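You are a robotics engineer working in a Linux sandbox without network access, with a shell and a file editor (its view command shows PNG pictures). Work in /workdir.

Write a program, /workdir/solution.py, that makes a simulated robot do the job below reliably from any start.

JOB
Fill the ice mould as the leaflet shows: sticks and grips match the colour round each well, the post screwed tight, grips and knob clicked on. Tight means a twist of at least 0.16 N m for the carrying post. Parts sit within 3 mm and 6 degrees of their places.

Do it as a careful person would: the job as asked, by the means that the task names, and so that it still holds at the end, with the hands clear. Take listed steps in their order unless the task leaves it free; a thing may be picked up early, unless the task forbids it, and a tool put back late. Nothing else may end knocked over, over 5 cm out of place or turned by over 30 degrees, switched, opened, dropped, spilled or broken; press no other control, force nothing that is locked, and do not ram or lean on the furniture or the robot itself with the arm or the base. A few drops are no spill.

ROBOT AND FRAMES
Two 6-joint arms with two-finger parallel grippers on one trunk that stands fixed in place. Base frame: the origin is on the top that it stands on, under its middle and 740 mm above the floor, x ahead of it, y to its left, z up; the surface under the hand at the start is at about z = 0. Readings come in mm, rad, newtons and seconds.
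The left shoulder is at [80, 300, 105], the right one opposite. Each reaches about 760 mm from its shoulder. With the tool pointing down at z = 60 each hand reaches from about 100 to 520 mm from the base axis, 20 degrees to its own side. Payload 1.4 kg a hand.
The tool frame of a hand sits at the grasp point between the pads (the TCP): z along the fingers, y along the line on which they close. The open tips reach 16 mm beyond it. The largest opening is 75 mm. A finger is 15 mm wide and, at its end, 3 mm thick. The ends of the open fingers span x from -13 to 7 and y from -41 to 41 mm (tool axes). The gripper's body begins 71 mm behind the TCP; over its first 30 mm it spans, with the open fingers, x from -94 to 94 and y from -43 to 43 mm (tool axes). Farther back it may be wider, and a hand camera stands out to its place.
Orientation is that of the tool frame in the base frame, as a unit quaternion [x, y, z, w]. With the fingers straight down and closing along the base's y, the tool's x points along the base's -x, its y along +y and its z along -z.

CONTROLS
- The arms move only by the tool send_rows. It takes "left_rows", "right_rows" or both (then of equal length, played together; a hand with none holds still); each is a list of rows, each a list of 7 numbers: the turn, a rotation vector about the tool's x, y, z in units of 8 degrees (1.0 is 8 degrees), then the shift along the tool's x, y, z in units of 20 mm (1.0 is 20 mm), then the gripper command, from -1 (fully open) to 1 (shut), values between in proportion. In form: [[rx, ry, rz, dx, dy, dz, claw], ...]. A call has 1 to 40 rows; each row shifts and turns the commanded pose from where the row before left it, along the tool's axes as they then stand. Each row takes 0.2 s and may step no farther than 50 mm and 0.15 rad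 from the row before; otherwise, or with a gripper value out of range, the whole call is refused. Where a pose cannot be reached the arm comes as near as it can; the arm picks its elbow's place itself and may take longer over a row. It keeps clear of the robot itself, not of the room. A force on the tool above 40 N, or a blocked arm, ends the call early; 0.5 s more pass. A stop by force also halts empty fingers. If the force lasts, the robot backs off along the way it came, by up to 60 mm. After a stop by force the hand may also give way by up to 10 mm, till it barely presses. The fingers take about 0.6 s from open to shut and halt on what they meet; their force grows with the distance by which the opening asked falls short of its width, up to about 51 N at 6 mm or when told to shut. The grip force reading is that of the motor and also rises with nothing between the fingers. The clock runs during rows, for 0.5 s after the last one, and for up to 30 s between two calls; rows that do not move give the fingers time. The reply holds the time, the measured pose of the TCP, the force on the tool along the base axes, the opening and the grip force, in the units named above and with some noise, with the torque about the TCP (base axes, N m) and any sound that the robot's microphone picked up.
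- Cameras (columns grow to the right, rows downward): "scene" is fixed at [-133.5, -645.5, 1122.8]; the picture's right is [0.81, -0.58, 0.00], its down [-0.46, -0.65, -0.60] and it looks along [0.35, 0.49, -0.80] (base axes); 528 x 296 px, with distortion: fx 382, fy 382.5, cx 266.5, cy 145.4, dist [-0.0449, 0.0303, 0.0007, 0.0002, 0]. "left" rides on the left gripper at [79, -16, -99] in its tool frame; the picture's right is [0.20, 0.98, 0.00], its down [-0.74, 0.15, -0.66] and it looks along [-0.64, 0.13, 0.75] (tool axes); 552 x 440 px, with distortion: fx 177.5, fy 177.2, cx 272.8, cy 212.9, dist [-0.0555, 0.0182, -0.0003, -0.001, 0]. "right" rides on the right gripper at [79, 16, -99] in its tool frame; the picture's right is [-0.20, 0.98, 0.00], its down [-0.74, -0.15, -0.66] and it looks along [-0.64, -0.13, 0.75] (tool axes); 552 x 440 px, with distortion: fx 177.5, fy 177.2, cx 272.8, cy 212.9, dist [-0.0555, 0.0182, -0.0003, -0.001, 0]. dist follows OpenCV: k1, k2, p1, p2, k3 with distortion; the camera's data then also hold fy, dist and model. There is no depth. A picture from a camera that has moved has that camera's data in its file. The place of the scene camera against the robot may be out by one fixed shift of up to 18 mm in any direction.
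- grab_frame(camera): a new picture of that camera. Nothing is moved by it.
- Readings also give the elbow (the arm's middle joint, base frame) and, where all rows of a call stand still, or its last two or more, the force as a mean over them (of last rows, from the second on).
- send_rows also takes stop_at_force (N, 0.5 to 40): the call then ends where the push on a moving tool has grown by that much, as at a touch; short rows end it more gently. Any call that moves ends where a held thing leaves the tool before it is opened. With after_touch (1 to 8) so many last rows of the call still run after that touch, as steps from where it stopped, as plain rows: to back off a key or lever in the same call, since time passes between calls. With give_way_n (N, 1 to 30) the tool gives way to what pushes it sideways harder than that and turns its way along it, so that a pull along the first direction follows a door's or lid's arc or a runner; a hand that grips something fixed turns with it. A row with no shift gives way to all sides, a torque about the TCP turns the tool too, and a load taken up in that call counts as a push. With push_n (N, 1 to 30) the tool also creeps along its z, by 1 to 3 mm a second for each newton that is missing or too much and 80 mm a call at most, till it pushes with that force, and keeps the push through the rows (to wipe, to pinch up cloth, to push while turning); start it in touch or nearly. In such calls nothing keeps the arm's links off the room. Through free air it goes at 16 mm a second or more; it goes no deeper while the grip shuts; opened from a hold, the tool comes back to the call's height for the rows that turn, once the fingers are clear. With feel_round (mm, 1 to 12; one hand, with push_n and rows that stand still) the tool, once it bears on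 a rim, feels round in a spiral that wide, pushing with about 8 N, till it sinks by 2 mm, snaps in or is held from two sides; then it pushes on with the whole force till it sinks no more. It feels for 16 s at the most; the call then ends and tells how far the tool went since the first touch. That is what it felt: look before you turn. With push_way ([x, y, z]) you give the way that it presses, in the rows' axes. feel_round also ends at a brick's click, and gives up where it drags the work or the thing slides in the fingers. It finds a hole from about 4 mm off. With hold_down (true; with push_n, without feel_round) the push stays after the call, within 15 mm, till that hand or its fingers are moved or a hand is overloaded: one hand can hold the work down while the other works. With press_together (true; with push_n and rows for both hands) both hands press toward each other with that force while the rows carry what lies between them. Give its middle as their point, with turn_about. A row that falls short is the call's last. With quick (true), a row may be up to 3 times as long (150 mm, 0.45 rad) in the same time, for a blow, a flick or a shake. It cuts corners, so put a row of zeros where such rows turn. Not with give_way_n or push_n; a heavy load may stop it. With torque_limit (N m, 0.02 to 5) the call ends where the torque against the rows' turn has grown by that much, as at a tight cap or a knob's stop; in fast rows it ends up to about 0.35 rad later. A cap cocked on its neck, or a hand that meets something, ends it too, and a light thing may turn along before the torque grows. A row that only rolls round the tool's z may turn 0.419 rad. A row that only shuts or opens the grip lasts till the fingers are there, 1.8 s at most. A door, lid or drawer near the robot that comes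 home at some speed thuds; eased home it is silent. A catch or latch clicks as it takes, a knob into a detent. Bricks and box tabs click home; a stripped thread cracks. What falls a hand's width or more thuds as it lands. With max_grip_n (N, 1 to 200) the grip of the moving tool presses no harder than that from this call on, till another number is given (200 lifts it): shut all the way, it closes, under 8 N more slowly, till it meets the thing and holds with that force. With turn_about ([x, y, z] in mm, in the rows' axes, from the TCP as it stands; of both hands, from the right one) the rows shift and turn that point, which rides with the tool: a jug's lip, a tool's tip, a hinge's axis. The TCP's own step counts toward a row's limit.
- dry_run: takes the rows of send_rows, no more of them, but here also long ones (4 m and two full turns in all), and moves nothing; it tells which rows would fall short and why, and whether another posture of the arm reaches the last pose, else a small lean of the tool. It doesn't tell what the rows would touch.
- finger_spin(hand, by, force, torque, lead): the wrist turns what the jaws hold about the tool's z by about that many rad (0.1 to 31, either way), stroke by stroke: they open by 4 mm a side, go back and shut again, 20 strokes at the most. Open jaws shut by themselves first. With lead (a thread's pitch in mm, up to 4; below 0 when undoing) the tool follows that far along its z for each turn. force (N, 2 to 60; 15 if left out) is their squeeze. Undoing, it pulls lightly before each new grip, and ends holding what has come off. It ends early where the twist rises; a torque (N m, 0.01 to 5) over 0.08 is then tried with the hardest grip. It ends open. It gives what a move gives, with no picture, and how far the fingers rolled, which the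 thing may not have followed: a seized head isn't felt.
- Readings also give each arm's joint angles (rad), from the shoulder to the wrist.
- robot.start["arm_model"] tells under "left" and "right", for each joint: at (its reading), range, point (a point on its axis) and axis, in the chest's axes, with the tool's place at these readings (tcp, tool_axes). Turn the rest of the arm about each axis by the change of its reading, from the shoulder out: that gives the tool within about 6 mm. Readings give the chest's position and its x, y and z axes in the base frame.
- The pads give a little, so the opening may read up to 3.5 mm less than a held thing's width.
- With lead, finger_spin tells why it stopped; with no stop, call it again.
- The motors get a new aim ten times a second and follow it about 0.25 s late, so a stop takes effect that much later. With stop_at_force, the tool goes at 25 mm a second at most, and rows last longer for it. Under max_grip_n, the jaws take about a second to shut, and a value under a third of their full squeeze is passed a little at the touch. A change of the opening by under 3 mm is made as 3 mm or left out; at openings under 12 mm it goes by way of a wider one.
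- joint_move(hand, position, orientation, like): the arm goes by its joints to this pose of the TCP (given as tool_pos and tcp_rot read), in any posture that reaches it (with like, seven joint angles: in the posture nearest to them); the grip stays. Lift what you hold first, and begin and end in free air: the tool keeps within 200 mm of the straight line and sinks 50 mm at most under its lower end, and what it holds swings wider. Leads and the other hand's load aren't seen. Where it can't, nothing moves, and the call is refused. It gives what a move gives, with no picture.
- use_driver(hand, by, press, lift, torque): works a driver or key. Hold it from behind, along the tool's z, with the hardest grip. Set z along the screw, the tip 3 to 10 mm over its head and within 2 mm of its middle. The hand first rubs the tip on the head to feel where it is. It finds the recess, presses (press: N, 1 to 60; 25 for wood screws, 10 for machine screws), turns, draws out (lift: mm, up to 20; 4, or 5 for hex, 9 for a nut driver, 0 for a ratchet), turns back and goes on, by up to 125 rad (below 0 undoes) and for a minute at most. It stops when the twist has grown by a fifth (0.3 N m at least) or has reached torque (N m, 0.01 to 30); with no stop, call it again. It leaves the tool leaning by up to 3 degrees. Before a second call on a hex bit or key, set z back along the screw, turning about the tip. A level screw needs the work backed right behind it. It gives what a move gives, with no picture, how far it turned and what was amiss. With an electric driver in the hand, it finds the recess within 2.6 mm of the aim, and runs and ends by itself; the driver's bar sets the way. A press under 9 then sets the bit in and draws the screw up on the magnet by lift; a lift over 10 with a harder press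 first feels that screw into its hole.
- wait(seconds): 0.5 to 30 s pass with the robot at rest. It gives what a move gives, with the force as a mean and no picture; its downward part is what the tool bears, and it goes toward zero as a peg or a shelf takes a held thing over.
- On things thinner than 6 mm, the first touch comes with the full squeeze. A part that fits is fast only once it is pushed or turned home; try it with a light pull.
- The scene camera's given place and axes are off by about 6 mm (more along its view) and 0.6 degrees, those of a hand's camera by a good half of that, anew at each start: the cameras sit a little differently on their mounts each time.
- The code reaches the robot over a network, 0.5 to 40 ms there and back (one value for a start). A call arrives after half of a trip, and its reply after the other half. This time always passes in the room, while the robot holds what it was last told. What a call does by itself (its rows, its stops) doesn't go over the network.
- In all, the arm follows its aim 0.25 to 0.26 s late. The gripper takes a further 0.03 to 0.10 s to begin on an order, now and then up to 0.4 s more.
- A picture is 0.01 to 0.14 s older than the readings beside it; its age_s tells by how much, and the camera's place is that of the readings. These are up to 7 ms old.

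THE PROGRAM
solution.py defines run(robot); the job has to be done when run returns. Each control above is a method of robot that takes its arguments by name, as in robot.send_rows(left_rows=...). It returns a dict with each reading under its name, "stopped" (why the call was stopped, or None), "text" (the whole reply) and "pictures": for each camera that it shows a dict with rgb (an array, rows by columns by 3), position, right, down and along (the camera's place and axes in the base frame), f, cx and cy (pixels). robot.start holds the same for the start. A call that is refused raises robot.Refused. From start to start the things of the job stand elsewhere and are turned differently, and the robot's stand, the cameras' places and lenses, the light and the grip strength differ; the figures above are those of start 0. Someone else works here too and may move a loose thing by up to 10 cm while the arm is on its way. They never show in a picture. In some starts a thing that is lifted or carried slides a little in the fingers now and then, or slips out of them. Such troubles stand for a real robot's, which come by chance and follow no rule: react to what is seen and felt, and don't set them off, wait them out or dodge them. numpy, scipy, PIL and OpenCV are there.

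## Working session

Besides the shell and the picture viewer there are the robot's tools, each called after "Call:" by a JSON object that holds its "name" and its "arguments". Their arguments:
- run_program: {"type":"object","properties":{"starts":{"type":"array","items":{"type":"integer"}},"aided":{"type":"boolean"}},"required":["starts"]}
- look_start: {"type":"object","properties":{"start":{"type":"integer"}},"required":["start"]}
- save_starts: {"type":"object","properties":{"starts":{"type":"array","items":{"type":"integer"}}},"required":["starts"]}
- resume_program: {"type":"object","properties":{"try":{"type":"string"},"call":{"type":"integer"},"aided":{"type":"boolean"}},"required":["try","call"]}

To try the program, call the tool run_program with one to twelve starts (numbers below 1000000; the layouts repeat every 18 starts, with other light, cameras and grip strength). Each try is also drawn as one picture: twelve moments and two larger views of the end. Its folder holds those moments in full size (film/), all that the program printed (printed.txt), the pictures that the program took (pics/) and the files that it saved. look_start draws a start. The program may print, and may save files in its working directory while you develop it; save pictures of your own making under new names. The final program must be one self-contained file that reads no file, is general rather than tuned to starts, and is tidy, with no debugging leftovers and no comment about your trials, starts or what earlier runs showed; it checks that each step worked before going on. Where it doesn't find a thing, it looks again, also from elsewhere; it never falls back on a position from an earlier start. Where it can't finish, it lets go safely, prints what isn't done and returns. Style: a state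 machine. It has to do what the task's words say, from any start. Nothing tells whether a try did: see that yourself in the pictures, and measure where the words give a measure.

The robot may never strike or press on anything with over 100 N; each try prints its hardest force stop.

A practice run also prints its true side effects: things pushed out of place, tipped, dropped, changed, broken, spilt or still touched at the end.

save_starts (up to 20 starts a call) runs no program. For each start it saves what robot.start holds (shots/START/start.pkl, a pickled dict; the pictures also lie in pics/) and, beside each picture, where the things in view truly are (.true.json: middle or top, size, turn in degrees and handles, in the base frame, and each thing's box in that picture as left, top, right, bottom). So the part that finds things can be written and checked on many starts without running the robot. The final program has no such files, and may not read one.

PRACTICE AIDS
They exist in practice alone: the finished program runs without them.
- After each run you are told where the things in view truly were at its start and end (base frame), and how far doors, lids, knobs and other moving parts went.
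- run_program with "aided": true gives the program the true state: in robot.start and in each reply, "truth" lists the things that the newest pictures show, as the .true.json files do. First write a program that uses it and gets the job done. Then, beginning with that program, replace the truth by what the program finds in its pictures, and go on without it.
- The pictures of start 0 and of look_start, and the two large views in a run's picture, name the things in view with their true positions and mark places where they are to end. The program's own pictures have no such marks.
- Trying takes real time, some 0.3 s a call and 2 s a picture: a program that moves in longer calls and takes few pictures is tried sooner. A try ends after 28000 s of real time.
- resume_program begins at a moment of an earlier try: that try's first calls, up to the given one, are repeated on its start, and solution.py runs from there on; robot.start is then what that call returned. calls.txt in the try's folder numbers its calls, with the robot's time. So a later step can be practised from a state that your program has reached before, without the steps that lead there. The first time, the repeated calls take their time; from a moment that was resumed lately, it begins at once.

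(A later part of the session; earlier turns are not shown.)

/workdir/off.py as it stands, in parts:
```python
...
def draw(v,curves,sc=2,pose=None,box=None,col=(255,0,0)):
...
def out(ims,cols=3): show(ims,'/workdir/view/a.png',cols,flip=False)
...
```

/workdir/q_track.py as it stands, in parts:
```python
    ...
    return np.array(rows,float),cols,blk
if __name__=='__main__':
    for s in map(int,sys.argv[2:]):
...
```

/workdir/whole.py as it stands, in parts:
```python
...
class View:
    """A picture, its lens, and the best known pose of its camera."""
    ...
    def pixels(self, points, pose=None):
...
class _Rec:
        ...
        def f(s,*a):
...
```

Call:
{"name": "run_program", "arguments": {"starts": [225,226,227,228,229,230,231,232,233,234,235,236], "aided": false}}

```text
start 225: the program ran to its end; ended at 852 s after 711 calls; force stops 0; side effects: none; picture: runs/055_start225/film.png
truly, at the start (base frame, mm): freezer block middle [305.0, -55.0, 22.0], turned -90.0 degrees; mould tube middle [209.0, 288.0, 29.0], turned -94.0 degrees; cucumber stick middle [334.0, 130.0, 34.0], turned -94.0 degrees; mould tube middle [204.0, 213.0, 29.0], turned -94.0 degrees; carrot stick middle [344.0, 279.0, 34.0], turned -94.0 degrees; mould tube middle [200.0, 138.0, 29.0], turned -94.0 degrees; beetroot stick middle [399.0, 201.0, 34.0], turned -94.0 degrees; mould tube middle [269.0, 284.0, 29.0], turned -94.0 degrees; cucumber stick middle [404.0, 276.0, 34.0], turned -94.0 degrees; mould tube middle [264.0, 209.0, 29.0], turned -94.0 degrees; carrot stick middle [394.0, 126.0, 34.0], turned -94.0 degrees; mould tube middle [260.0, 135.0, 29.0], turned -94.0 degrees; beetroot stick middle [339.0, 205.0, 34.0], turned -94.0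 degrees; carrying post middle [402.0, -268.0, 61.0], turned -88.0 degrees; carrying knob middle [404.0, -363.0, 20.0], turned -88.0 degrees; green grip middle [283.0, -321.0, 29.0], turned -88.0 degrees
truly, at the end (base frame, mm): freezer block middle [305.0, -55.0, 22.0], turned -90.0 degrees; mould tube middle [360.0, -87.0, 35.0], turned -139.0 degrees; cucumber stick middle [304.0, -120.0, 44.0], turned -135.0 degrees; mould tube middle [304.0, -119.0, 35.0], turned -155.0 degrees; carrot stick middle [360.0, -87.0, 44.0], turned -142.0 degrees; mould tube middle [250.0, -87.0, 35.0], turned -43.0 degrees; beetroot stick middle [249.0, -88.0, 44.0], turned -144.0 degrees; mould tube middle [360.0, -23.0, 35.0], turned -85.0 degrees; cucumber stick middle [305.0, 8.0, 44.0], turned -140.0 degrees; mould tube middle [305.0, 8.0, 35.0], turned -173.0 degrees; carrot stick middle [250.0, -22.0, 44.0], turned -128.0 degrees; mould tube middle [250.0, -23.0, 35.0], turned -101.0 degrees; beetroot stick middle [361.0, -23.0, 44.0], turned -127.0 degrees; carrying post middle [305.0, -55.0, 85.0], turned -39.0 degrees; carrying knob middle [305.0, -55.0, 144.0], turned -33.0 degrees; green grip middle [304.0, -119.0, 76.0], turned -46.0 degrees
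PICK: the green grip isn't where it was
The mould is filled.

start 226: the program ran to its end; ended at 798 s after 638 calls; force stops 0; side effects: none; picture: runs/055_start226/film.png
truly, at the start (base frame, mm): freezer block middle [301.0, 11.0, 22.0], turned -97.0 degrees; mould tube middle [212.0, 335.0, 29.0], turned -90.0 degrees; cucumber stick middle [347.0, 185.0, 34.0], turned -90.0 degrees; mould tube middle [212.0, 260.0, 29.0], turned -90.0 degrees; carrot stick middle [347.0, 335.0, 34.0], turned -90.0 degrees; mould tube middle [212.0, 185.0, 29.0], turned -90.0 degrees; beetroot stick middle [407.0, 260.0, 34.0], turned -90.0 degrees; mould tube middle [272.0, 335.0, 29.0], turned -90.0 degrees; cucumber stick middle [407.0, 335.0, 34.0], turned -90.0 degrees; mould tube middle [272.0, 260.0, 29.0], turned -90.0 degrees; carrot stick middle [407.0, 185.0, 34.0], turned -90.0 degrees; mould tube middle [272.0, 185.0, 29.0], turned -90.0 degrees; beetroot stick middle [347.0, 260.0, 34.0], turned -90.0 degrees; carrying post middle [389.0, -223.0, 61.0], turned -83.0 degrees; carrying knob middle [400.0, -318.0, 20.0], turned -83.0 degrees; green grip middle [276.0, -287.0, 29.0], turned -83.0 degrees
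truly, at the end (base frame, mm): freezer block middle [301.0, 11.0, 22.0], turned -97.0 degrees; mould tube middle [352.0, -28.0, 35.0], turned 178.0 degrees; cucumber stick middle [293.0, -52.0, 44.0], turned -148.0 degrees; mould tube middle [294.0, -53.0, 35.0], turned 179.0 degrees; carrot stick middle [353.0, -28.0, 44.0], turned -159.0 degrees; mould tube middle [360.0, 36.0, 35.0], turned -30.0 degrees; beetroot stick middle [243.0, -14.0, 44.0], turned -144.0 degrees; mould tube middle [243.0, -14.0, 35.0], turned -96.0 degrees; cucumber stick middle [310.0, 73.0, 44.0], turned -139.0 degrees; mould tube middle [309.0, 74.0, 35.0], turned 180.0 degrees; carrot stick middle [250.0, 50.0, 44.0], turned -131.0 degrees; mould tube middle [250.0, 50.0, 35.0], turned -100.0 degrees; beetroot stick middle [361.0, 37.0, 44.0], turned -139.0 degrees; carrying post middle [301.0, 11.0, 85.0], turned -37.0 degrees; carrying knob middle [301.0, 11.0, 144.0], turned -26.0 degrees; green grip middle [294.0, -53.0, 76.0], turned -25.0 degrees
PICK: the tube stands a little aside
The mould is filled.

start 227: the program ran to its end; ended at 788 s after 618 calls; force stops 0; side effects: none; picture: runs/055_start227/film.png
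truly, at the start (base frame, mm): freezer block middle [313.0, -59.0, 22.0], turned -84.0 degrees; mould tube middle [212.0, 285.0, 29.0], turned -90.0 degrees; cucumber stick middle [347.0, 135.0, 34.0], turned -90.0 degrees; mould tube middle [212.0, 210.0, 29.0], turned -90.0 degrees; carrot stick middle [347.0, 285.0, 34.0], turned -90.0 degrees; mould tube middle [212.0, 135.0, 29.0], turned -90.0 degrees; beetroot stick middle [407.0, 210.0, 34.0], turned -90.0 degrees; mould tube middle [272.0, 285.0, 29.0], turned -90.0 degrees; cucumber stick middle [407.0, 285.0, 34.0], turned -90.0 degrees; mould tube middle [272.0, 210.0, 29.0], turned -90.0 degrees; carrot stick middle [407.0, 135.0, 34.0], turned -90.0 degrees; mould tube middle [272.0, 135.0, 29.0], turned -90.0 degrees; beetroot stick middle [347.0, 210.0, 34.0], turned -90.0 degrees; carrying post middle [391.0, -266.0, 61.0], turned -89.0 degrees; carrying knob middle [393.0, -361.0, 20.0], turned -89.0 degrees; green grip middle [272.0, -318.0, 29.0], turned -89.0 degrees
truly, at the end (base frame, mm): freezer block middle [313.0, -59.0, 22.0], turned -84.0 degrees; mould tube middle [320.0, -122.0, 35.0], turned 180.0 degrees; cucumber stick middle [320.0, -123.0, 44.0], turned -118.0 degrees; mould tube middle [372.0, -85.0, 35.0], turned -123.0 degrees; carrot stick middle [371.0, -85.0, 44.0], turned -134.0 degrees; mould tube middle [365.0, -22.0, 35.0], turned -160.0 degrees; beetroot stick middle [365.0, -22.0, 44.0], turned -121.0 degrees; mould tube middle [261.0, -97.0, 35.0], turned -95.0 degrees; cucumber stick middle [306.0, 4.0, 44.0], turned -138.0 degrees; mould tube middle [254.0, -33.0, 35.0], turned -97.0 degrees; carrot stick middle [254.0, -33.0, 44.0], turned -131.0 degrees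; mould tube middle [306.0, 4.0, 35.0], turned -127.0 degrees; beetroot stick middle [261.0, -99.0, 44.0], turned -135.0 degrees; carrying post middle [313.0, -59.0, 85.0], turned -58.0 degrees; carrying knob middle [313.0, -59.0, 144.0], turned -34.0 degrees; green grip middle [320.0, -122.0, 76.0], turned -35.0 degrees
The mould is filled.

start 228: the program ran to its end; ended at 851 s after 673 calls; force stops 0; side effects: none; picture: runs/055_start228/film.png
truly, at the start (base frame, mm): freezer block middle [293.0, 8.0, 22.0], turned -86.0 degrees; mould tube middle [214.0, 358.0, 29.0], turned -93.0 degrees; cucumber stick middle [342.0, 201.0, 34.0], turned -93.0 degrees; mould tube middle [211.0, 283.0, 29.0], turned -93.0 degrees; carrot stick middle [349.0, 351.0, 34.0], turned -93.0 degrees; mould tube middle [207.0, 208.0, 29.0], turned -93.0 degrees; beetroot stick middle [405.0, 273.0, 34.0], turned -93.0 degrees; mould tube middle [274.0, 355.0, 29.0], turned -93.0 degrees; cucumber stick middle [409.0, 348.0, 34.0], turned -93.0 degrees; mould tube middle [271.0, 280.0, 29.0], turned -93.0 degrees; carrot stick middle [402.0, 199.0, 34.0], turned -93.0 degrees; mould tube middle [267.0, 205.0, 29.0], turned -93.0 degrees; beetroot stick middle [346.0, 276.0, 34.0], turned -93.0 degrees; carrying post middle [403.0, -225.0, 61.0], turned -90.0 degrees; carrying knob middle [403.0, -320.0, 20.0], turned -90.0 degrees; green grip middle [283.0, -275.0, 29.0], turned -90.0 degrees
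truly, at the end (base frame, mm): freezer block middle [293.0, 8.0, 22.0], turned -86.0 degrees; mould tube middle [297.0, -55.0, 35.0], turned 149.0 degrees; cucumber stick middle [297.0, -55.0, 44.0], turned -137.0 degrees; mould tube middle [350.0, -19.0, 35.0], turned -126.0 degrees; carrot stick middle [350.0, -20.0, 44.0], turned -151.0 degrees; mould tube middle [346.0, 45.0, 35.0], turned 155.0 degrees; beetroot stick middle [239.0, -28.0, 44.0], turned -149.0 degrees; mould tube middle [288.0, 72.0, 35.0], turned 146.0 degrees; cucumber stick middle [288.0, 73.0, 44.0], turned -146.0 degrees; mould tube middle [239.0, -27.0, 35.0], turned -83.0 degrees; carrot stick middle [234.0, 37.0, 44.0], turned -136.0 degrees; mould tube middle [235.0, 37.0, 35.0], turned -102.0 degrees; beetroot stick middle [346.0, 45.0, 44.0], turned -135.0 degrees; carrying post middle [293.0, 8.0, 85.0], turned -33.0 degrees; carrying knob middle [293.0, 8.0, 144.0], turned -32.0 degrees; green grip middle [297.0, -55.0, 76.0], turned -44.0 degrees
FIND_FALLEN: not found: post, tube, orange grip, purple grip, green grip, knob
The mould is filled.

start 229: the program ran to its end; ended at 910 s after 477 calls; force stops 0; side effects: none; picture: runs/055_start229/film.png
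truly, at the start (base frame, mm): freezer block middle [295.0, -44.0, 22.0], turned -95.0 degrees; mould tube middle [212.0, 285.0, 29.0], turned -90.0 degrees; cucumber stick middle [347.0, 135.0, 34.0], turned -90.0 degrees; carrot stick middle [347.0, 285.0, 34.0], turned -90.0 degrees; mould tube middle [212.0, 135.0, 29.0], turned -90.0 degrees; beetroot stick middle [407.0, 210.0, 34.0], turned -90.0 degrees; mould tube middle [272.0, 285.0, 29.0], turned -90.0 degrees; cucumber stick middle [407.0, 285.0, 34.0], turned -90.0 degrees; mould tube middle [272.0, 210.0, 29.0], turned -90.0 degrees; carrot stick middle [407.0, 135.0, 34.0], turned -90.0 degrees; beetroot stick middle [347.0, 210.0, 34.0], turned -90.0 degrees; carrying post middle [400.0, -259.0, 61.0], turned -95.0 degrees; carrying knob middle [391.0, -354.0, 20.0], turned -95.0 degrees; green grip middle [276.0, -297.0, 29.0], turned -95.0 degrees; orange grip middle [209.0, -366.0, 29.0], turned -95.0 degrees; purple grip middle [224.0, -217.0, 29.0], turned -95.0 degrees
truly, at the end (base frame, mm): freezer block middle [295.0, -44.0, 22.0], turned -95.0 degrees; mould tube middle [212.0, 285.0, 29.0], turned -90.0 degrees; cucumber stick middle [347.0, 135.0, 34.0], turned -90.0 degrees; mould tube middle [212.0, 210.0, 29.0], turned -90.0 degrees; carrot stick middle [347.0, 285.0, 34.0], turned -90.0 degrees; mould tube middle [212.0, 135.0, 29.0], turned -90.0 degrees; beetroot stick middle [407.0, 210.0, 34.0], turned -90.0 degrees; mould tube middle [272.0, 285.0, 29.0], turned -90.0 degrees; cucumber stick middle [407.0, 285.0, 34.0], turned -90.0 degrees; mould tube middle [272.0, 210.0, 29.0], turned -90.0 degrees; carrot stick middle [407.0, 135.0, 34.0], turned -90.0 degrees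; mould tube middle [272.0, 135.0, 29.0], turned -90.0 degrees; beetroot stick middle [347.0, 210.0, 34.0], turned -90.0 degrees; carrying post middle [372.0, -265.0, 62.0], turned -94.0 degrees; carrying knob middle [391.0, -354.0, 20.0], turned -95.0 degrees; green grip middle [276.0, -297.0, 29.0], turned -95.0 degrees
PICK: the right arm was held up: stopped in row 5 (right hand): the held thing left the tool; the commanded pose is now the measured one
PICK: the post isn't where it was
FIND_FALLEN: not found: post
FIND_FALLEN: not found: post
PICK: the post isn't where it was
SURVEY: the right arm has no place to look from
FIND_FALLEN: not found: post
FIND_FALLEN: not found: post
FIND_FALLEN: not found: post
FIND_FALLEN: not found: post
FIND_FALLEN: not found: post
FIND_FALLEN: not found: post
FIND_FALLEN: not found: post
FIND_FALLEN: not found: post
FIND_FALLEN: not found: post
FIND_FALLEN: not found: post
FIND_FALLEN: not found: post
FIND_FALLEN: not found: post
FIND_FALLEN: not found: post
FIND_FALLEN: not found: post
FIND_FALLEN: not found: post
FIND_FALLEN: not found: post
FIND_FALLEN: not found: post
FIND_FALLEN: not found: post
FIND_FALLEN: not found: post
Not done: the post isn't on; the tube isn't on; the tube isn't on; the tube isn't on; the tube isn't on; the tube isn't on; the tube isn't on; the purple stick isn't on; the green stick isn't on; the orange stick isn't on; the purple stick isn't on; the green stick isn't on; the orange stick isn't on; the purple grip isn't on; the green grip isn't on; the orange grip isn't on; the purple grip isn't on; the green grip isn't on; the orange grip isn't on; the knob isn't on; the post isn't tight

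start 230: the program ran to its end; ended at 822 s after 631 calls; force stops 0; side effects: none; picture: runs/055_start230/film.png
truly, at the start (base frame, mm): freezer block middle [369.0, -148.0, 22.0], turned -91.0 degrees; mould tube middle [262.0, 185.0, 29.0], turned -90.0 degrees; cucumber stick middle [397.0, 35.0, 34.0], turned -90.0 degrees; carrot stick middle [397.0, 185.0, 34.0], turned -90.0 degrees; beetroot stick middle [457.0, 110.0, 34.0], turned -90.0 degrees; mould tube middle [322.0, 185.0, 29.0], turned -90.0 degrees; cucumber stick middle [457.0, 185.0, 34.0], turned -90.0 degrees; mould tube middle [322.0, 110.0, 29.0], turned -90.0 degrees; carrot stick middle [457.0, 35.0, 34.0], turned -90.0 degrees; beetroot stick middle [397.0, 110.0, 34.0], turned -90.0 degrees; carrying post middle [429.0, -398.0, 61.0], turned -97.0 degrees; carrying knob middle [417.0, -492.0, 20.0], turned -97.0 degrees; green grip middle [303.0, -433.0, 29.0], turned -97.0 degrees; orange grip middle [235.0, -500.0, 29.0], turned -97.0 degrees; purple grip middle [253.0, -351.0, 29.0], turned -97.0 degrees; green grip middle [244.0, -425.0, 29.0], turned -97.0 degrees
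truly, at the end (base frame, mm): freezer block middle [369.0, -148.0, 22.0], turned -91.0 degrees; mould tube middle [425.0, -117.0, 35.0], turned -148.0 degrees; cucumber stick middle [368.0, -212.0, 44.0], turned -119.0 degrees; mould tube middle [312.0, -179.0, 35.0], turned -74.0 degrees; carrot stick middle [314.0, -115.0, 44.0], turned -129.0 degrees; mould tube middle [423.0, -182.0, 35.0], turned 173.0 degrees; beetroot stick middle [311.0, -180.0, 44.0], turned -126.0 degrees; mould tube middle [370.0, -84.0, 35.0], turned -160.0 degrees; cucumber stick middle [369.0, -84.0, 44.0], turned -123.0 degrees; mould tube middle [314.0, -115.0, 35.0], turned -68.0 degrees; carrot stick middle [423.0, -182.0, 44.0], turned -66.0 degrees; mould tube middle [367.0, -212.0, 35.0], turned -47.0 degrees; beetroot stick middle [425.0, -117.0, 44.0], turned -109.0 degrees; carrying post middle [369.0, -148.0, 85.0], turned -56.0 degrees; carrying knob middle [369.0, -148.0, 144.0], turned -44.0 degrees; green grip middle [367.0, -212.0, 76.0], turned -54.0 degrees
PICK: the tube isn't where it was
The mould is filled.

start 231: the program ran to its end; ended at 795 s after 615 calls; force stops 0; side effects: none; picture: runs/055_start231/film.png
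truly, at the start (base frame, mm): freezer block middle [313.0, 45.0, 22.0], turned -83.0 degrees; mould tube middle [212.0, 385.0, 29.0], turned -90.0 degrees; cucumber stick middle [347.0, 235.0, 34.0], turned -90.0 degrees; mould tube middle [212.0, 310.0, 29.0], turned -90.0 degrees; carrot stick middle [347.0, 385.0, 34.0], turned -90.0 degrees; mould tube middle [212.0, 235.0, 29.0], turned -90.0 degrees; beetroot stick middle [407.0, 310.0, 34.0], turned -90.0 degrees; mould tube middle [272.0, 385.0, 29.0], turned -90.0 degrees; cucumber stick middle [407.0, 385.0, 34.0], turned -90.0 degrees; mould tube middle [272.0, 310.0, 29.0], turned -90.0 degrees; carrot stick middle [407.0, 235.0, 34.0], turned -90.0 degrees; mould tube middle [272.0, 235.0, 29.0], turned -90.0 degrees; beetroot stick middle [347.0, 310.0, 34.0], turned -90.0 degrees; carrying post middle [389.0, -186.0, 61.0], turned -87.0 degrees; carrying knob middle [394.0, -281.0, 20.0], turned -87.0 degrees; green grip middle [272.0, -243.0, 29.0], turned -87.0 degrees
truly, at the end (base frame, mm): freezer block middle [313.0, 45.0, 22.0], turned -83.0 degrees; mould tube middle [363.0, 84.0, 35.0], turned 81.0 degrees; cucumber stick middle [322.0, -19.0, 44.0], turned -135.0 degrees; mould tube middle [372.0, 21.0, 35.0], turned -139.0 degrees; carrot stick middle [372.0, 22.0, 44.0], turned -118.0 degrees; mould tube middle [321.0, -18.0, 35.0], turned -150.0 degrees; beetroot stick middle [263.0, 5.0, 44.0], turned -150.0 degrees; mould tube middle [254.0, 70.0, 35.0], turned -151.0 degrees; cucumber stick middle [304.0, 108.0, 44.0], turned -145.0 degrees; mould tube middle [261.0, 6.0, 35.0], turned -92.0 degrees; carrot stick middle [254.0, 70.0, 44.0], turned -131.0 degrees; mould tube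 middle [304.0, 108.0, 35.0], turned -161.0 degrees; beetroot stick middle [364.0, 84.0, 44.0], turned -136.0 degrees; carrying post middle [313.0, 45.0, 85.0], turned -44.0 degrees; carrying knob middle [313.0, 45.0, 144.0], turned -35.0 degrees; green grip middle [321.0, -18.0, 76.0], turned -40.0 degrees
The mould is filled.

start 232: the program ran to its end; ended at 832 s after 630 calls; force stops 0; side effects: none; picture: runs/055_start232/film.png
truly, at the start (base frame, mm): freezer block middle [384.0, 1.0, 22.0], turned -102.0 degrees; mould tube middle [265.0, 357.0, 29.0], turned -94.0 degrees; cucumber stick middle [389.0, 199.0, 34.0], turned -94.0 degrees; mould tube middle [260.0, 283.0, 29.0], turned -94.0 degrees; carrot stick middle [399.0, 349.0, 34.0], turned -94.0 degrees; mould tube middle [255.0, 208.0, 29.0], turned -94.0 degrees; beetroot stick middle [454.0, 270.0, 34.0], turned -94.0 degrees; mould tube middle [324.0, 354.0, 29.0], turned -94.0 degrees; cucumber stick middle [459.0, 345.0, 34.0], turned -94.0 degrees; mould tube middle [320.0, 279.0, 29.0], turned -94.0 degrees; carrot stick middle [449.0, 195.0, 34.0], turned -94.0 degrees; mould tube middle [315.0, 204.0, 29.0], turned -94.0 degrees; beetroot stick middle [394.0, 274.0, 34.0], turned -94.0 degrees; carrying post middle [454.0, -214.0, 61.0], turned -89.0 degrees; carrying knob middle [455.0, -309.0, 20.0], turned -89.0 degrees; green grip middle [335.0, -265.0, 29.0], turned -89.0 degrees
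truly, at the end (base frame, mm): freezer block middle [384.0, 1.0, 22.0], turned -102.0 degrees; mould tube middle [371.0, -61.0, 35.0], turned -106.0 degrees; cucumber stick middle [371.0, -63.0, 44.0], turned -100.0 degrees; mould tube middle [432.0, -42.0, 35.0], turned -125.0 degrees; carrot stick middle [431.0, -42.0, 44.0], turned -137.0 degrees; mould tube middle [445.0, 21.0, 35.0], turned -80.0 degrees; beetroot stick middle [322.0, -19.0, 44.0], turned -139.0 degrees; mould tube middle [337.0, 44.0, 35.0], turned -147.0 degrees; cucumber stick middle [397.0, 63.0, 44.0], turned -136.0 degrees; mould tube middle [397.0, 63.0, 35.0], turned 170.0 degrees; carrot stick middle [336.0, 42.0, 44.0], turned -121.0 degrees; mould tube middle [323.0, -19.0, 35.0], turned -52.0 degrees; beetroot stick middle [444.0, 21.0, 44.0], turned -152.0 degrees; carrying post middle [384.0, 1.0, 85.0], turned -52.0 degrees; carrying knob middle [384.0, 1.0, 144.0], turned -46.0 degrees; green grip middle [371.0, -61.0, 76.0], turned -59.0 degrees
The mould is filled.

start 233: the program ran to its end; ended at 842 s after 648 calls; force stops 0; side effects: none; picture: runs/055_start233/film.png
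truly, at the start (base frame, mm): freezer block middle [344.0, 3.0, 22.0], turned -82.0 degrees; mould tube middle [273.0, 362.0, 29.0], turned -98.0 degrees; cucumber stick middle [385.0, 194.0, 34.0], turned -98.0 degrees; mould tube middle [262.0, 288.0, 29.0], turned -98.0 degrees; carrot stick middle [407.0, 342.0, 34.0], turned -98.0 degrees; mould tube middle [251.0, 213.0, 29.0], turned -98.0 degrees; beetroot stick middle [455.0, 259.0, 34.0], turned -98.0 degrees; mould tube middle [332.0, 353.0, 29.0], turned -98.0 degrees; cucumber stick middle [466.0, 333.0, 34.0], turned -98.0 degrees; mould tube middle [321.0, 279.0, 29.0], turned -98.0 degrees; carrot stick middle [444.0, 185.0, 34.0], turned -98.0 degrees; mould tube middle [311.0, 205.0, 29.0], turned -98.0 degrees; beetroot stick middle [396.0, 268.0, 34.0], turned -98.0 degrees; carrying post middle [408.0, -208.0, 61.0], turned -84.0 degrees; carrying knob middle [418.0, -302.0, 20.0], turned -84.0 degrees; green grip middle [294.0, -270.0, 29.0], turned -84.0 degrees
truly, at the end (base frame, mm): freezer block middle [344.0, 3.0, 22.0], turned -82.0 degrees; mould tube middle [395.0, 43.0, 35.0], turned -99.0 degrees; cucumber stick middle [355.0, -60.0, 44.0], turned -143.0 degrees; mould tube middle [404.0, -21.0, 35.0], turned -138.0 degrees; carrot stick middle [405.0, -22.0, 44.0], turned -148.0 degrees; mould tube middle [353.0, -60.0, 35.0], turned -129.0 degrees; beetroot stick middle [294.0, -34.0, 44.0], turned -155.0 degrees; mould tube middle [285.0, 28.0, 35.0], turned -126.0 degrees; cucumber stick middle [336.0, 67.0, 44.0], turned -142.0 degrees; mould tube middle [294.0, -36.0, 35.0], turned -78.0 degrees; carrot stick middle [286.0, 28.0, 44.0], turned -133.0 degrees; mould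 tube middle [336.0, 67.0, 35.0], turned -164.0 degrees; beetroot stick middle [395.0, 43.0, 44.0], turned -137.0 degrees; carrying post middle [344.0, 3.0, 85.0], turned -44.0 degrees; carrying knob middle [344.0, 3.0, 144.0], turned -36.0 degrees; green grip middle [353.0, -60.0, 76.0], turned -51.0 degrees
The mould is filled.

start 234: the program ran to its end; ended at 759 s after 605 calls; force stops 0; side effects: none; picture: runs/055_start234/film.png
truly, at the start (base frame, mm): freezer block middle [353.0, -12.0, 22.0], turned -84.0 degrees; mould tube middle [262.0, 335.0, 29.0], turned -90.0 degrees; cucumber stick middle [397.0, 185.0, 34.0], turned -90.0 degrees; mould tube middle [262.0, 260.0, 29.0], turned -90.0 degrees; carrot stick middle [397.0, 335.0, 34.0], turned -90.0 degrees; mould tube middle [262.0, 185.0, 29.0], turned -90.0 degrees; beetroot stick middle [457.0, 260.0, 34.0], turned -90.0 degrees; mould tube middle [322.0, 335.0, 29.0], turned -90.0 degrees; cucumber stick middle [457.0, 335.0, 34.0], turned -90.0 degrees; mould tube middle [322.0, 260.0, 29.0], turned -90.0 degrees; carrot stick middle [457.0, 185.0, 34.0], turned -90.0 degrees; mould tube middle [322.0, 185.0, 29.0], turned -90.0 degrees; beetroot stick middle [397.0, 260.0, 34.0], turned -90.0 degrees; carrying post middle [444.0, -209.0, 61.0], turned -90.0 degrees; carrying knob middle [443.0, -304.0, 20.0], turned -90.0 degrees; green grip middle [323.0, -258.0, 29.0], turned -90.0 degrees
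truly, at the end (base frame, mm): freezer block middle [353.0, -12.0, 22.0], turned -84.0 degrees; mould tube middle [412.0, -37.0, 35.0], turned -150.0 degrees; cucumber stick middle [360.0, -76.0, 44.0], turned -139.0 degrees; mould tube middle [360.0, -76.0, 35.0], turned -147.0 degrees; carrot stick middle [413.0, -37.0, 44.0], turned -146.0 degrees; mould tube middle [405.0, 26.0, 35.0], turned -50.0 degrees; beetroot stick middle [302.0, -50.0, 44.0], turned -138.0 degrees; mould tube middle [301.0, -50.0, 35.0], turned -72.0 degrees; cucumber stick middle [346.0, 51.0, 44.0], turned -138.0 degrees; mould tube middle [346.0, 52.0, 35.0], turned -157.0 degrees; carrot stick middle [295.0, 14.0, 44.0], turned -124.0 degrees; mould tube middle [294.0, 15.0, 35.0], turned -96.0 degrees; beetroot stick middle [404.0, 27.0, 44.0], turned -128.0 degrees; carrying post middle [353.0, -12.0, 85.0], turned -48.0 degrees; carrying knob middle [353.0, -12.0, 144.0], turned -43.0 degrees; green grip middle [360.0, -76.0, 76.0], turned -61.0 degrees
The mould is filled.

start 235: the program ran to its end; ended at 876 s after 1061 calls; force stops 0; side effects: none; picture: runs/055_start235/film.png
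truly, at the start (base frame, mm): freezer block middle [288.0, -51.0, 22.0], turned -96.0 degrees; mould tube middle [162.0, 285.0, 29.0], turned -90.0 degrees; cucumber stick middle [297.0, 135.0, 34.0], turned -90.0 degrees; mould tube middle [162.0, 210.0, 29.0], turned -90.0 degrees; carrot stick middle [297.0, 285.0, 34.0], turned -90.0 degrees; mould tube middle [162.0, 135.0, 29.0], turned -90.0 degrees; beetroot stick middle [357.0, 210.0, 34.0], turned -90.0 degrees; mould tube middle [222.0, 285.0, 29.0], turned -90.0 degrees; cucumber stick middle [357.0, 285.0, 34.0], turned -90.0 degrees; mould tube middle [222.0, 210.0, 29.0], turned -90.0 degrees; carrot stick middle [357.0, 135.0, 34.0], turned -90.0 degrees; mould tube middle [222.0, 135.0, 29.0], turned -90.0 degrees; beetroot stick middle [297.0, 210.0, 34.0], turned -90.0 degrees; carrying post middle [351.0, -287.0, 61.0], turned -93.0 degrees; carrying knob middle [346.0, -382.0, 20.0], turned -93.0 degrees; green grip middle [228.0, -331.0, 29.0], turned -93.0 degrees
truly, at the end (base frame, mm): freezer block middle [288.0, -51.0, 22.0], turned -96.0 degrees; mould tube middle [345.0, -24.0, 35.0], turned -115.0 degrees; cucumber stick middle [282.0, -114.0, 44.0], turned -134.0 degrees; mould tube middle [340.0, -87.0, 35.0], turned -111.0 degrees; mould tube middle [293.0, 13.0, 35.0], turned -149.0 degrees; beetroot stick middle [230.0, -77.0, 44.0], turned -137.0 degrees; mould tube middle [281.0, -114.0, 35.0], turned 178.0 degrees; cucumber stick middle [293.0, 13.0, 44.0], turned -142.0 degrees; mould tube middle [230.0, -77.0, 35.0], turned -71.0 degrees; carrot stick middle [235.0, -13.0, 44.0], turned -121.0 degrees; mould tube middle [235.0, -13.0, 35.0], turned -85.0 degrees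; beetroot stick middle [345.0, -24.0, 44.0], turned -130.0 degrees; carrying post middle [288.0, -51.0, 85.0], turned -63.0 degrees; carrying knob middle [288.0, -51.0, 144.0], turned -32.0 degrees; green grip middle [281.0, -114.0, 76.0], turned -26.0 degrees; orange grip middle [340.0, -87.0, 76.0], turned 9.0 degrees
The mould is filled.

start 236: the program ran to its end; ended at 838 s after 786 calls; force stops 0; side effects: none; picture: runs/055_start236/film.png
truly, at the start (base frame, mm): freezer block middle [255.0, -143.0, 22.0], turned -86.0 degrees; mould tube middle [162.0, 185.0, 29.0], turned -90.0 degrees; cucumber stick middle [297.0, 35.0, 34.0], turned -90.0 degrees; mould tube middle [162.0, 110.0, 29.0], turned -90.0 degrees; carrot stick middle [297.0, 185.0, 34.0], turned -90.0 degrees; mould tube middle [162.0, 35.0, 29.0], turned -90.0 degrees; beetroot stick middle [357.0, 110.0, 34.0], turned -90.0 degrees; mould tube middle [222.0, 185.0, 29.0], turned -90.0 degrees; cucumber stick middle [357.0, 185.0, 34.0], turned -90.0 degrees; mould tube middle [222.0, 110.0, 29.0], turned -90.0 degrees; carrot stick middle [357.0, 35.0, 34.0], turned -90.0 degrees; mould tube middle [222.0, 35.0, 29.0], turned -90.0 degrees; beetroot stick middle [297.0, 110.0, 34.0], turned -90.0 degrees; carrying post middle [345.0, -384.0, 61.0], turned -92.0 degrees; carrying knob middle [342.0, -479.0, 20.0], turned -92.0 degrees; green grip middle [224.0, -430.0, 29.0], turned -92.0 degrees
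truly, at the end (base frame, mm): freezer block middle [255.0, -143.0, 22.0], turned -86.0 degrees; mould tube middle [203.0, -179.0, 35.0], turned -130.0 degrees; cucumber stick middle [250.0, -80.0, 44.0], turned -105.0 degrees; mould tube middle [308.0, -107.0, 35.0], turned -165.0 degrees; carrot stick middle [312.0, -171.0, 44.0], turned -172.0 degrees; mould tube middle [260.0, -207.0, 35.0], turned -87.0 degrees; beetroot stick middle [309.0, -107.0, 44.0], turned -135.0 degrees; mould tube middle [313.0, -171.0, 35.0], turned 133.0 degrees; cucumber stick middle [259.0, -208.0, 44.0], turned -118.0 degrees; mould tube middle [198.0, -115.0, 35.0], turned -68.0 degrees; carrot stick middle [198.0, -115.0, 44.0], turned -94.0 degrees; mould tube middle [251.0, -79.0, 35.0], turned -121.0 degrees; beetroot stick middle [203.0, -179.0, 44.0], turned -114.0 degrees; carrying post middle [255.0, -143.0, 85.0], turned -29.0 degrees; carrying knob middle [255.0, -143.0, 144.0], turned -20.0 degrees; green grip middle [260.0, -207.0, 76.0], turned -27.0 degrees
The mould is filled.
```

```bash
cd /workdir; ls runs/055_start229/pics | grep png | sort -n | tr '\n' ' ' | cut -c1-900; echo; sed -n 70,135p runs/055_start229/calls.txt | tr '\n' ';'
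```

```text
000_left.png 000_right.png 000_scene.png 006_left.png 010_left.png 013_left.png 017_left.png 021_left.png 024_left.png 028_left.png 031_left.png 035_left.png 038_left.png 046_right.png 049_right.png 053_right.png 056_right.png 060_right.png 064_right.png 067_right.png 071_right.png 075_right.png 078_right.png 082_right.png 084_right.png 093_right.png 099_right.png 102_right.png 106_right.png 109_right.png 113_right.png 119_right.png 122_right.png 126_right.png 130_right.png 133_right.png 142_left.png 145_left.png 151_right.png 158_right.png 161_right.png 165_right.png 168_right.png 172_right.png 180_left.png 183_left.png 186_left.png 190_left.png 193_left.png 201_right.png 205_right.png 208_right.png 211_right.png 215_right.png 220_right.png 223_right.png 227_right.png 230_right.png 233_right.png 241_left.png 244_left.png 247_left.png 251_left.png 254_left.png 262_right.png 265_right.png

70 104.8 s send_rows;71 106.8 s send_rows;72 108.4 s send_rows;73 109.5 s send_rows;74 110.3 s joint_move;75 112.0 s send_rows;76 112.1 s grab_frame;77 114.1 s send_rows;78 114.8 s send_rows;79 115.7 s joint_move;80 118.0 s send_rows;81 118.1 s grab_frame;82 119.0 s joint_move;83 121.2 s send_rows;84 121.2 s grab_frame;85 122.8 s joint_move;86 127.0 s send_rows;87 127.0 s grab_frame;88 128.7 s joint_move;89 131.3 s send_rows;90 131.3 s grab_frame;91 133.8 s joint_move;92 136.6 s send_rows;93 136.6 s grab_frame;94 147.0 s send_rows;95 147.8 s send_rows;96 148.6 s joint_move;97 150.8 s send_rows;98 150.8 s grab_frame;99 151.9 s joint_move;100 154.5 s send_rows;101 154.5 s grab_frame;102 156.1 s joint_move;103 159.3 s send_rows;104 159.3 s grab_frame;105 161.6 s joint_move;106 166.6 s send_rows;107 166.6 s grab_frame;108 168.4 s joint_move;109 172.4 s send_rows;110 172.4 s grab_frame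;111 183.6 s send_rows;112 184.4 s send_rows;113 185.2 s joint_move;114 188.3 s send_rows;115 189.2 s joint_move;116 194.2 s send_rows;117 194.2 s grab_frame;118 195.6 s joint_move;119 198.1 s send_rows;120 198.2 s grab_frame;121 201.1 s joint_move;122 205.8 s send_rows;123 206.6 s joint_move;124 213.4 s send_rows;125 213.4 s grab_frame;126 215.9 s send_rows;127 216.7 s send_rows;128 217.4 s send_rows;129 218.3 s joint_move;130 222.9 s send_rows;131 222.9 s grab_frame;132 224.0 s joint_move;133 227.0 s send_rows;134 227.0 s grab_frame;135 228.6 s joint_move;
```

View /workdir/runs/055_start229/film.png

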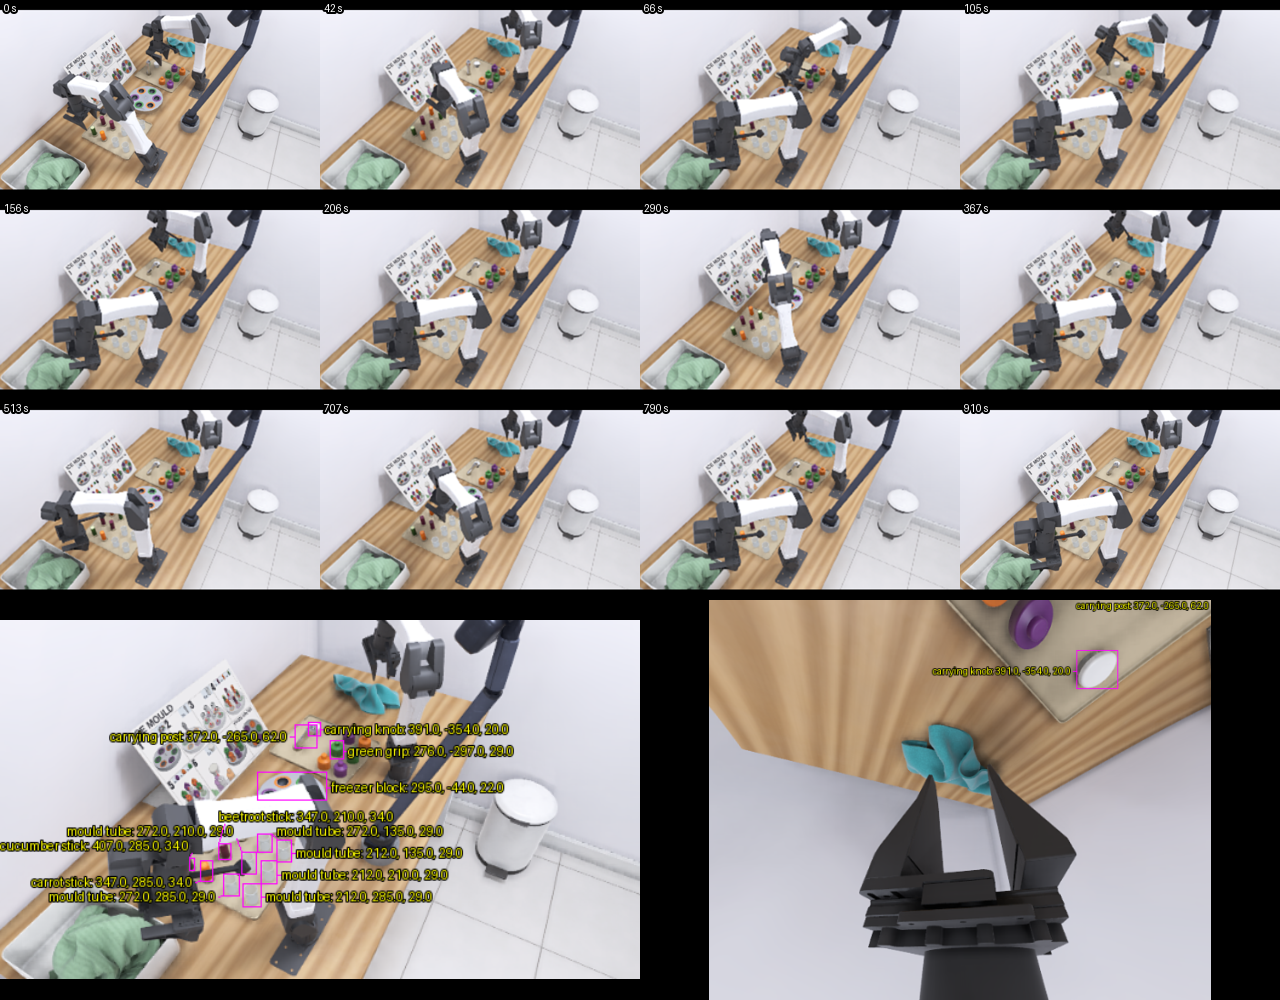

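```bash
cd /workdir && cat > q_229.py <<'E'
from off import *
import json
from PIL import Image
def load(f):
    d=json.load(open(f[:-3]+'json'));d['rgb']=np.array(Image.open(f).convert('RGB'));return View(d)
if __name__=='__main__':
    ims=[]
    for n in (71,75,78,82,84,93,99,102):
        v=load('runs/055_start229/pics/%03d_right.png'%n);c=v.pixels(np.array([385.,-262,55]))
        im=draw(v,[],2,box=(*c,160,190));cv2.putText(im,str(n),(5,20),0,0.6,(255,0,0),2);ims.append(im)
    out(ims,4)
E
OMP_NUM_THREADS=1 python3 q_229.py; sed -n 55,72p runs/055_start229/calls.txt | tr '\n' ';'; cat src/e_arm.py | sed -n 95,274p
```

```text
55 81.8 s grab_frame;56 82.8 s joint_move;57 86.9 s send_rows;58 86.9 s grab_frame;59 88.0 s joint_move;60 92.4 s send_rows;61 92.4 s grab_frame;62 93.3 s joint_move;63 97.1 s send_rows;64 97.1 s grab_frame;65 99.0 s joint_move;66 102.0 s send_rows;67 102.0 s grab_frame;68 103.8 s send_rows;69 103.9 s grab_frame;70 104.8 s send_rows;71 106.8 s send_rows;72 108.4 s send_rows;        elif reply["stopped"] or "short by" in reply["text"]:
            self.command = forward(self.side, self.q)
            if not reply["stopped"]:
                self.resync()
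            raise Trouble("the %s arm was held up: %s" % (self.side, reply["stopped"] or "out of reach"))

    def allows(self, pose):
        """Whether the robot lets the hand come down to a pose, as it keeps a wide berth of its own body."""
        hand = pose(hand_points(self.side, FULL_GAP))
        foot = min((self.foot, self.foot * [1, -1, 1]), key=lambda foot: norm(foot - pose.p))
        if norm((hand - foot)[:, :2]).min() > 105 and self.joints(pose)[2] < FOLDED:
            return True
        outward, rows, before = unit((pose.p - foot) * [1, 1, 0]), [], self.command
        for shift in (70 * outward + 80 * UP, 45 * UP - 8 * outward, -4 * UP - 8 * outward):
            after = forward(self.side, self.joints(pose)).shifted(shift)
            rows.append([*as_row(before.inverse() @ after), -0.3])
            before = after
        return not re.search(r"fall short: row [\d, ]*[23]", self.robot.dry_run(**{self.side + "_rows": rows})["text"])

    def doubt(self, pose):
        """How often something has gone wrong with the hand at about this pose, or over it."""
        return sum(norm((pose.p - other.p) * [1, 1, 0.3]) < 28 and norm(rotvec(pose.R @ other.R.T)) < 0.2
                   for other in self.mishaps)

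    def ways(self, path):
        """Which way each joint has to be urged at each point of a path."""
        path = np.vstack([self.at(), path])
        ways = np.zeros((len(path) - 1, 6), int)
        for j in range(6):
            at, way = path[0, j], 0
            for k in range(1, len(path)):
                ahead = path[k:, j] - at
                far = np.flatnonzero(abs(ahead) > 0.0015)
                if len(far) and ahead[0] * ahead[far[0]] >= 0:
                    way = int(np.sign(ahead[far[0]]))
                if way * ahead[0] > 0:
                    at = path[k, j]
                ways[k - 1, j] = way
        return ways

    def lead(self, q, force):
        """How far the joints' commands have to run ahead for the tool to push upward with a force."""
        return force * jacobian(self.side, q, forward(self.side, q).p)[2] / STIFFNESS

    def follow(self, path, free=True):
        """Moves through joint positions, one a row, leading each joint by its friction and backlash.

        A move through free air also trims the lead for the next ones."""
        self.feel_load()
        path, start = np.array(path), self.q
        ways = self.ways(path)
        motors = path + self.backlash * np.where(ways == 0, self.play, ways)
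        lift = WEIGHTS.get(self.load.kind, 0.0) if self.load else 0.0
        commands = [q + lag(self.side, q, way) + self.trim[way, range(6)] + self.lead(q, lift) for q, way in zip(motors, ways)]
        self.send([*commands, commands[-1]])
        self.feel_load()
        if free and abs(motors[-1] - self.q).max() > 0.08:
            raise Trouble("the %s arm didn't get to its place" % self.side)
        trail, play = np.vstack([start, motors]), self.play.copy()
        for j, way in enumerate(ways[-1]):
            other = np.flatnonzero(ways[:, j] == -way) if way else []
            turn = other[-1] + 1 if len(other) else 0
            run = self.q[j] - trail[turn, j]
            play[j] = np.clip((-way if turn else play[j]) + run / self.backlash[j], -1, 1)
            if free and min(way * run, way * (motors[-1, j] - trail[turn, j])) > 0.012:
                self.trim[way, j] = np.clip(self.trim[way, j] + 0.4 * (motors[-1, j] - self.q[j]), -0.01, 0.01)
        self.play = play

    def line(self, start, end, step=8.0):
        """Joint positions along a straight line between two poses."""
        count = int(max(norm(end.p - start.p), 280 * norm(rotvec(end.R @ start.R.T))) / step) + 1
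        path = [self.joints(start.toward(end, share)) for share in np.arange(1, count + 1) / count]
        if min(map(joint_room, path)) < -0.01:
            raise Trouble("a pose is out of the %s arm's reach" % self.side)
        return path

    def paced(self, corners, speed=36.0, finish=3.0):
        """A joint position for each row along a joint path, easing off at both ends."""
        corners = np.vstack([self.at(), corners])
        tips = np.array([forward(self.side, q).p for q in corners])
        lengths = np.maximum(norm(np.diff(tips, axis=0)), 280 * abs(np.diff(corners, axis=0)).max(1)) + 1e-3
        marks = np.r_[0, np.cumsum(lengths)]
        left, size, stops = marks[-1], finish, []
        while left > 0.3 * size or not stops:
            stops.append(left)
            left -= size
            size = min(speed, size * 1.8, max(0.6 * left, min(speed, 12.0)))
        return np.stack([np.interp(stops[::-1], marks, corners[:, j]) for j in range(6)], 1)

    def move(self, *poses, speed=36.0, finish=3.0, free=True):
        poses = [self.pose(), *poses]
        self.follow(self.paced([q for a, b in zip(poses, poses[1:]) for q in self.line(a, b)], speed, finish), free)

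    def rise(self, height):
        """Goes straight up by this much, or as far as the arm can; with a load that is fast, it comes back and tells so."""
        pose, path = self.pose(), []
        for lift in np.linspace(0, height, int(height / 6) + 2)[1:]:
            q = self.joints(pose.shifted(lift * UP))
            if joint_room(q) < min(0.03, joint_room(self.at())):
                break
            path.append(q)
        if path:
            self.follow(self.paced(path, finish=10.0), free=False)
            if self.load and self.pose(path[-1]).p[2] - self.pose().p[2] > 11:
                self.move(pose, free=False)
                return False
        return True

    def run_up(self, pose, point):
        """Joint positions a little above a pose, from which every joint has a fair step to make."""
        goal = self.joints(pose)
        steps = np.maximum(abs(self.line(pose, pose.shifted(8 * UP))[-1] - goal), RUN_UP)
        steps = steps * (2 * np.array(list(np.ndindex(*[2] * 6))) - 1)
        astray = sum(norm(steps @ jacobian(self.side, goal, p)[:3].T - 8 * UP) for p in (pose.p, pose(point)))
        return goal + steps[astray.argmin()]

    def arrive(self, pose, point):
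        """Comes down to a pose so that a point of the tool is right over its place."""
        goal, above = self.line(pose, pose)[-1], self.run_up(pose, point)
        self.follow([*self.paced([*self.line(self.pose(), self.pose(above))[:-1], above], finish=12.0), above, goal])

    def rock(self, pose, point, heading):
        """Rocks the hand at a pose about a level line through a point."""
        path = [self.joints(pose.turned(angle * level(heading), point)) for angle in (0.03, 0.06, 0, -0.06, -0.03, 0)]
        self.follow([q for q in path if joint_room(q) > -0.01], free=False)

    def press(self, q, forces):
        """Pushes straight down from joint positions with these forces, one a row."""
        leads = [self.lead(q, -force) for force in forces]
        self.send([q + lead + lag(self.side, q, np.tanh(lead / 0.01)) for lead in [*leads, leads[-1]]])

    def jaws(self, opening, force=FULL_GRIP):
        self.opening = opening
        self.play_rows([self.command], max_grip_n=force)

    def holds(self):
        return bool(slides(self.load, self.gap))

    def feel_load(self):
        if self.load and not self.holds():
            raise Trouble("the %s has left the fingers" % self.load)

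    def heard_click(self):
        return "snap" in self.sounds or "click" in self.sounds

    def resync(self):
        """The robot's commanded pose drifts from the sum of the rows; a move by the joints sets it anew."""
        here = forward(self.side, self.q)
        with suppress(self.robot.Refused):
            self.read(self.robot.joint_move(hand=self.side, position=here.p.tolist(), like=np.insert(self.q, 2, 0).tolist(),
                                            orientation=Rotation.from_matrix(here.R).as_quat().tolist()))
            self.command, self.trim = here, np.zeros((3, 6))

    def calibrate(self, sightings, fingers):
        """Fits joint offsets, backlash, the base's tilt and the camera's mount to pictures of the block.

        sightings holds (view, the camera's pose in the block's frame). Gives the block and each one's misfit."""
        mount_error, information = fingers
        mount_root = np.linalg.cholesky(np.linalg.inv(np.linalg.inv(information) + np.diag([0.3] * 3 + [1e-6] * 3))).T
        first = Block.at(self.pose(sightings[0][0].q) @ self.mount @ sightings[0][1].inverse())
        guess = np.r_[np.zeros(6), BACKLASH, 0, -0.008, 0, mount_error, first.centre[:2], first.turn]
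        spread = np.r_[1e-4, [0.05] * 5, [0.0008] * 6, 0.01, 0.01, 4]

        def unpack(x):
            self.offsets, self.backlash = x[:6], np.maximum(x[6:12], 3e-4)
            self.base = Pose([0, 0, x[14]], np.eye(3)).turned([x[12], x[13], 0], self.foot)
            self.mount = remount(self.given_mount, x[15:21])
            return Block(*x[21:])

        def misfit(x):
            frame, errors = unpack(x).frame(), [(x - guess)[:15] / spread, mount_root @ (x - guess)[15:21]]
            for view, camera in sightings:
                seen = self.pose(view.q - x[6:12] * view.play) @ self.mount @ camera.inverse()
                errors += [(seen.p - frame.p) / 0.35, rotvec(seen.R @ frame.R.T) / 0.0013]
            return np.concatenate(errors)

        fit = least_squares(misfit, guess, x_scale=np.r_[spread, [1] * 3, [0.004] * 3, 5, 5, 0.02], loss="soft_l1", f_scale=2.5)
        return unpack(fit.x), 0.35 * norm(fit.fun[21:].reshape(-1, 6)[:, :3])

Traceback (most recent call last):
  File "/workdir/q_229.py", line 10, in <module>
    im=draw(v,[],2,box=(*c,160,190));cv2.putText(im,str(n),(5,20),0,0.6,(255,0,0),2);ims.append(im)
                                     ~~~~~~~~~~~^^^^^^^^^^^^^^^^^^^^^^^^^^^^^^^^^^^^
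cv2.error: OpenCV(4.12.0) :-1: error: (-5:Bad argument) in function 'putText'
> Overload resolution failed:
>  - Layout of the output array img is incompatible with cv::Mat
>  - Expected Ptr<cv::UMat> for argument 'img'
```

View /workdir/view/a.png

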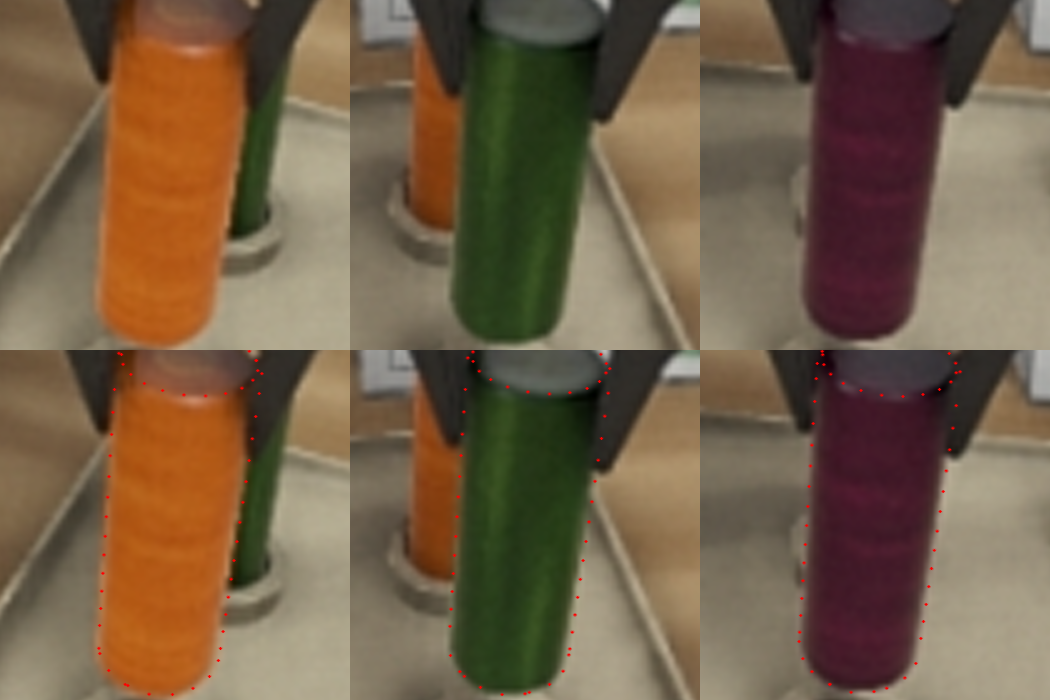

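```bash
cd /workdir && sed -i 's/(71,75,78,82,84,93,99,102)/(82,84,93,99,102,106,109,113)/; s/im=draw(v,\[\],2,box=(\*c,160,190))/im=np.ascontiguousarray(draw(v,[],2,box=(*np.clip(c,60,400),160,190)))/' q_229.py && OMP_NUM_THREADS=1 python3 q_229.py
```

```text
(no output)
```

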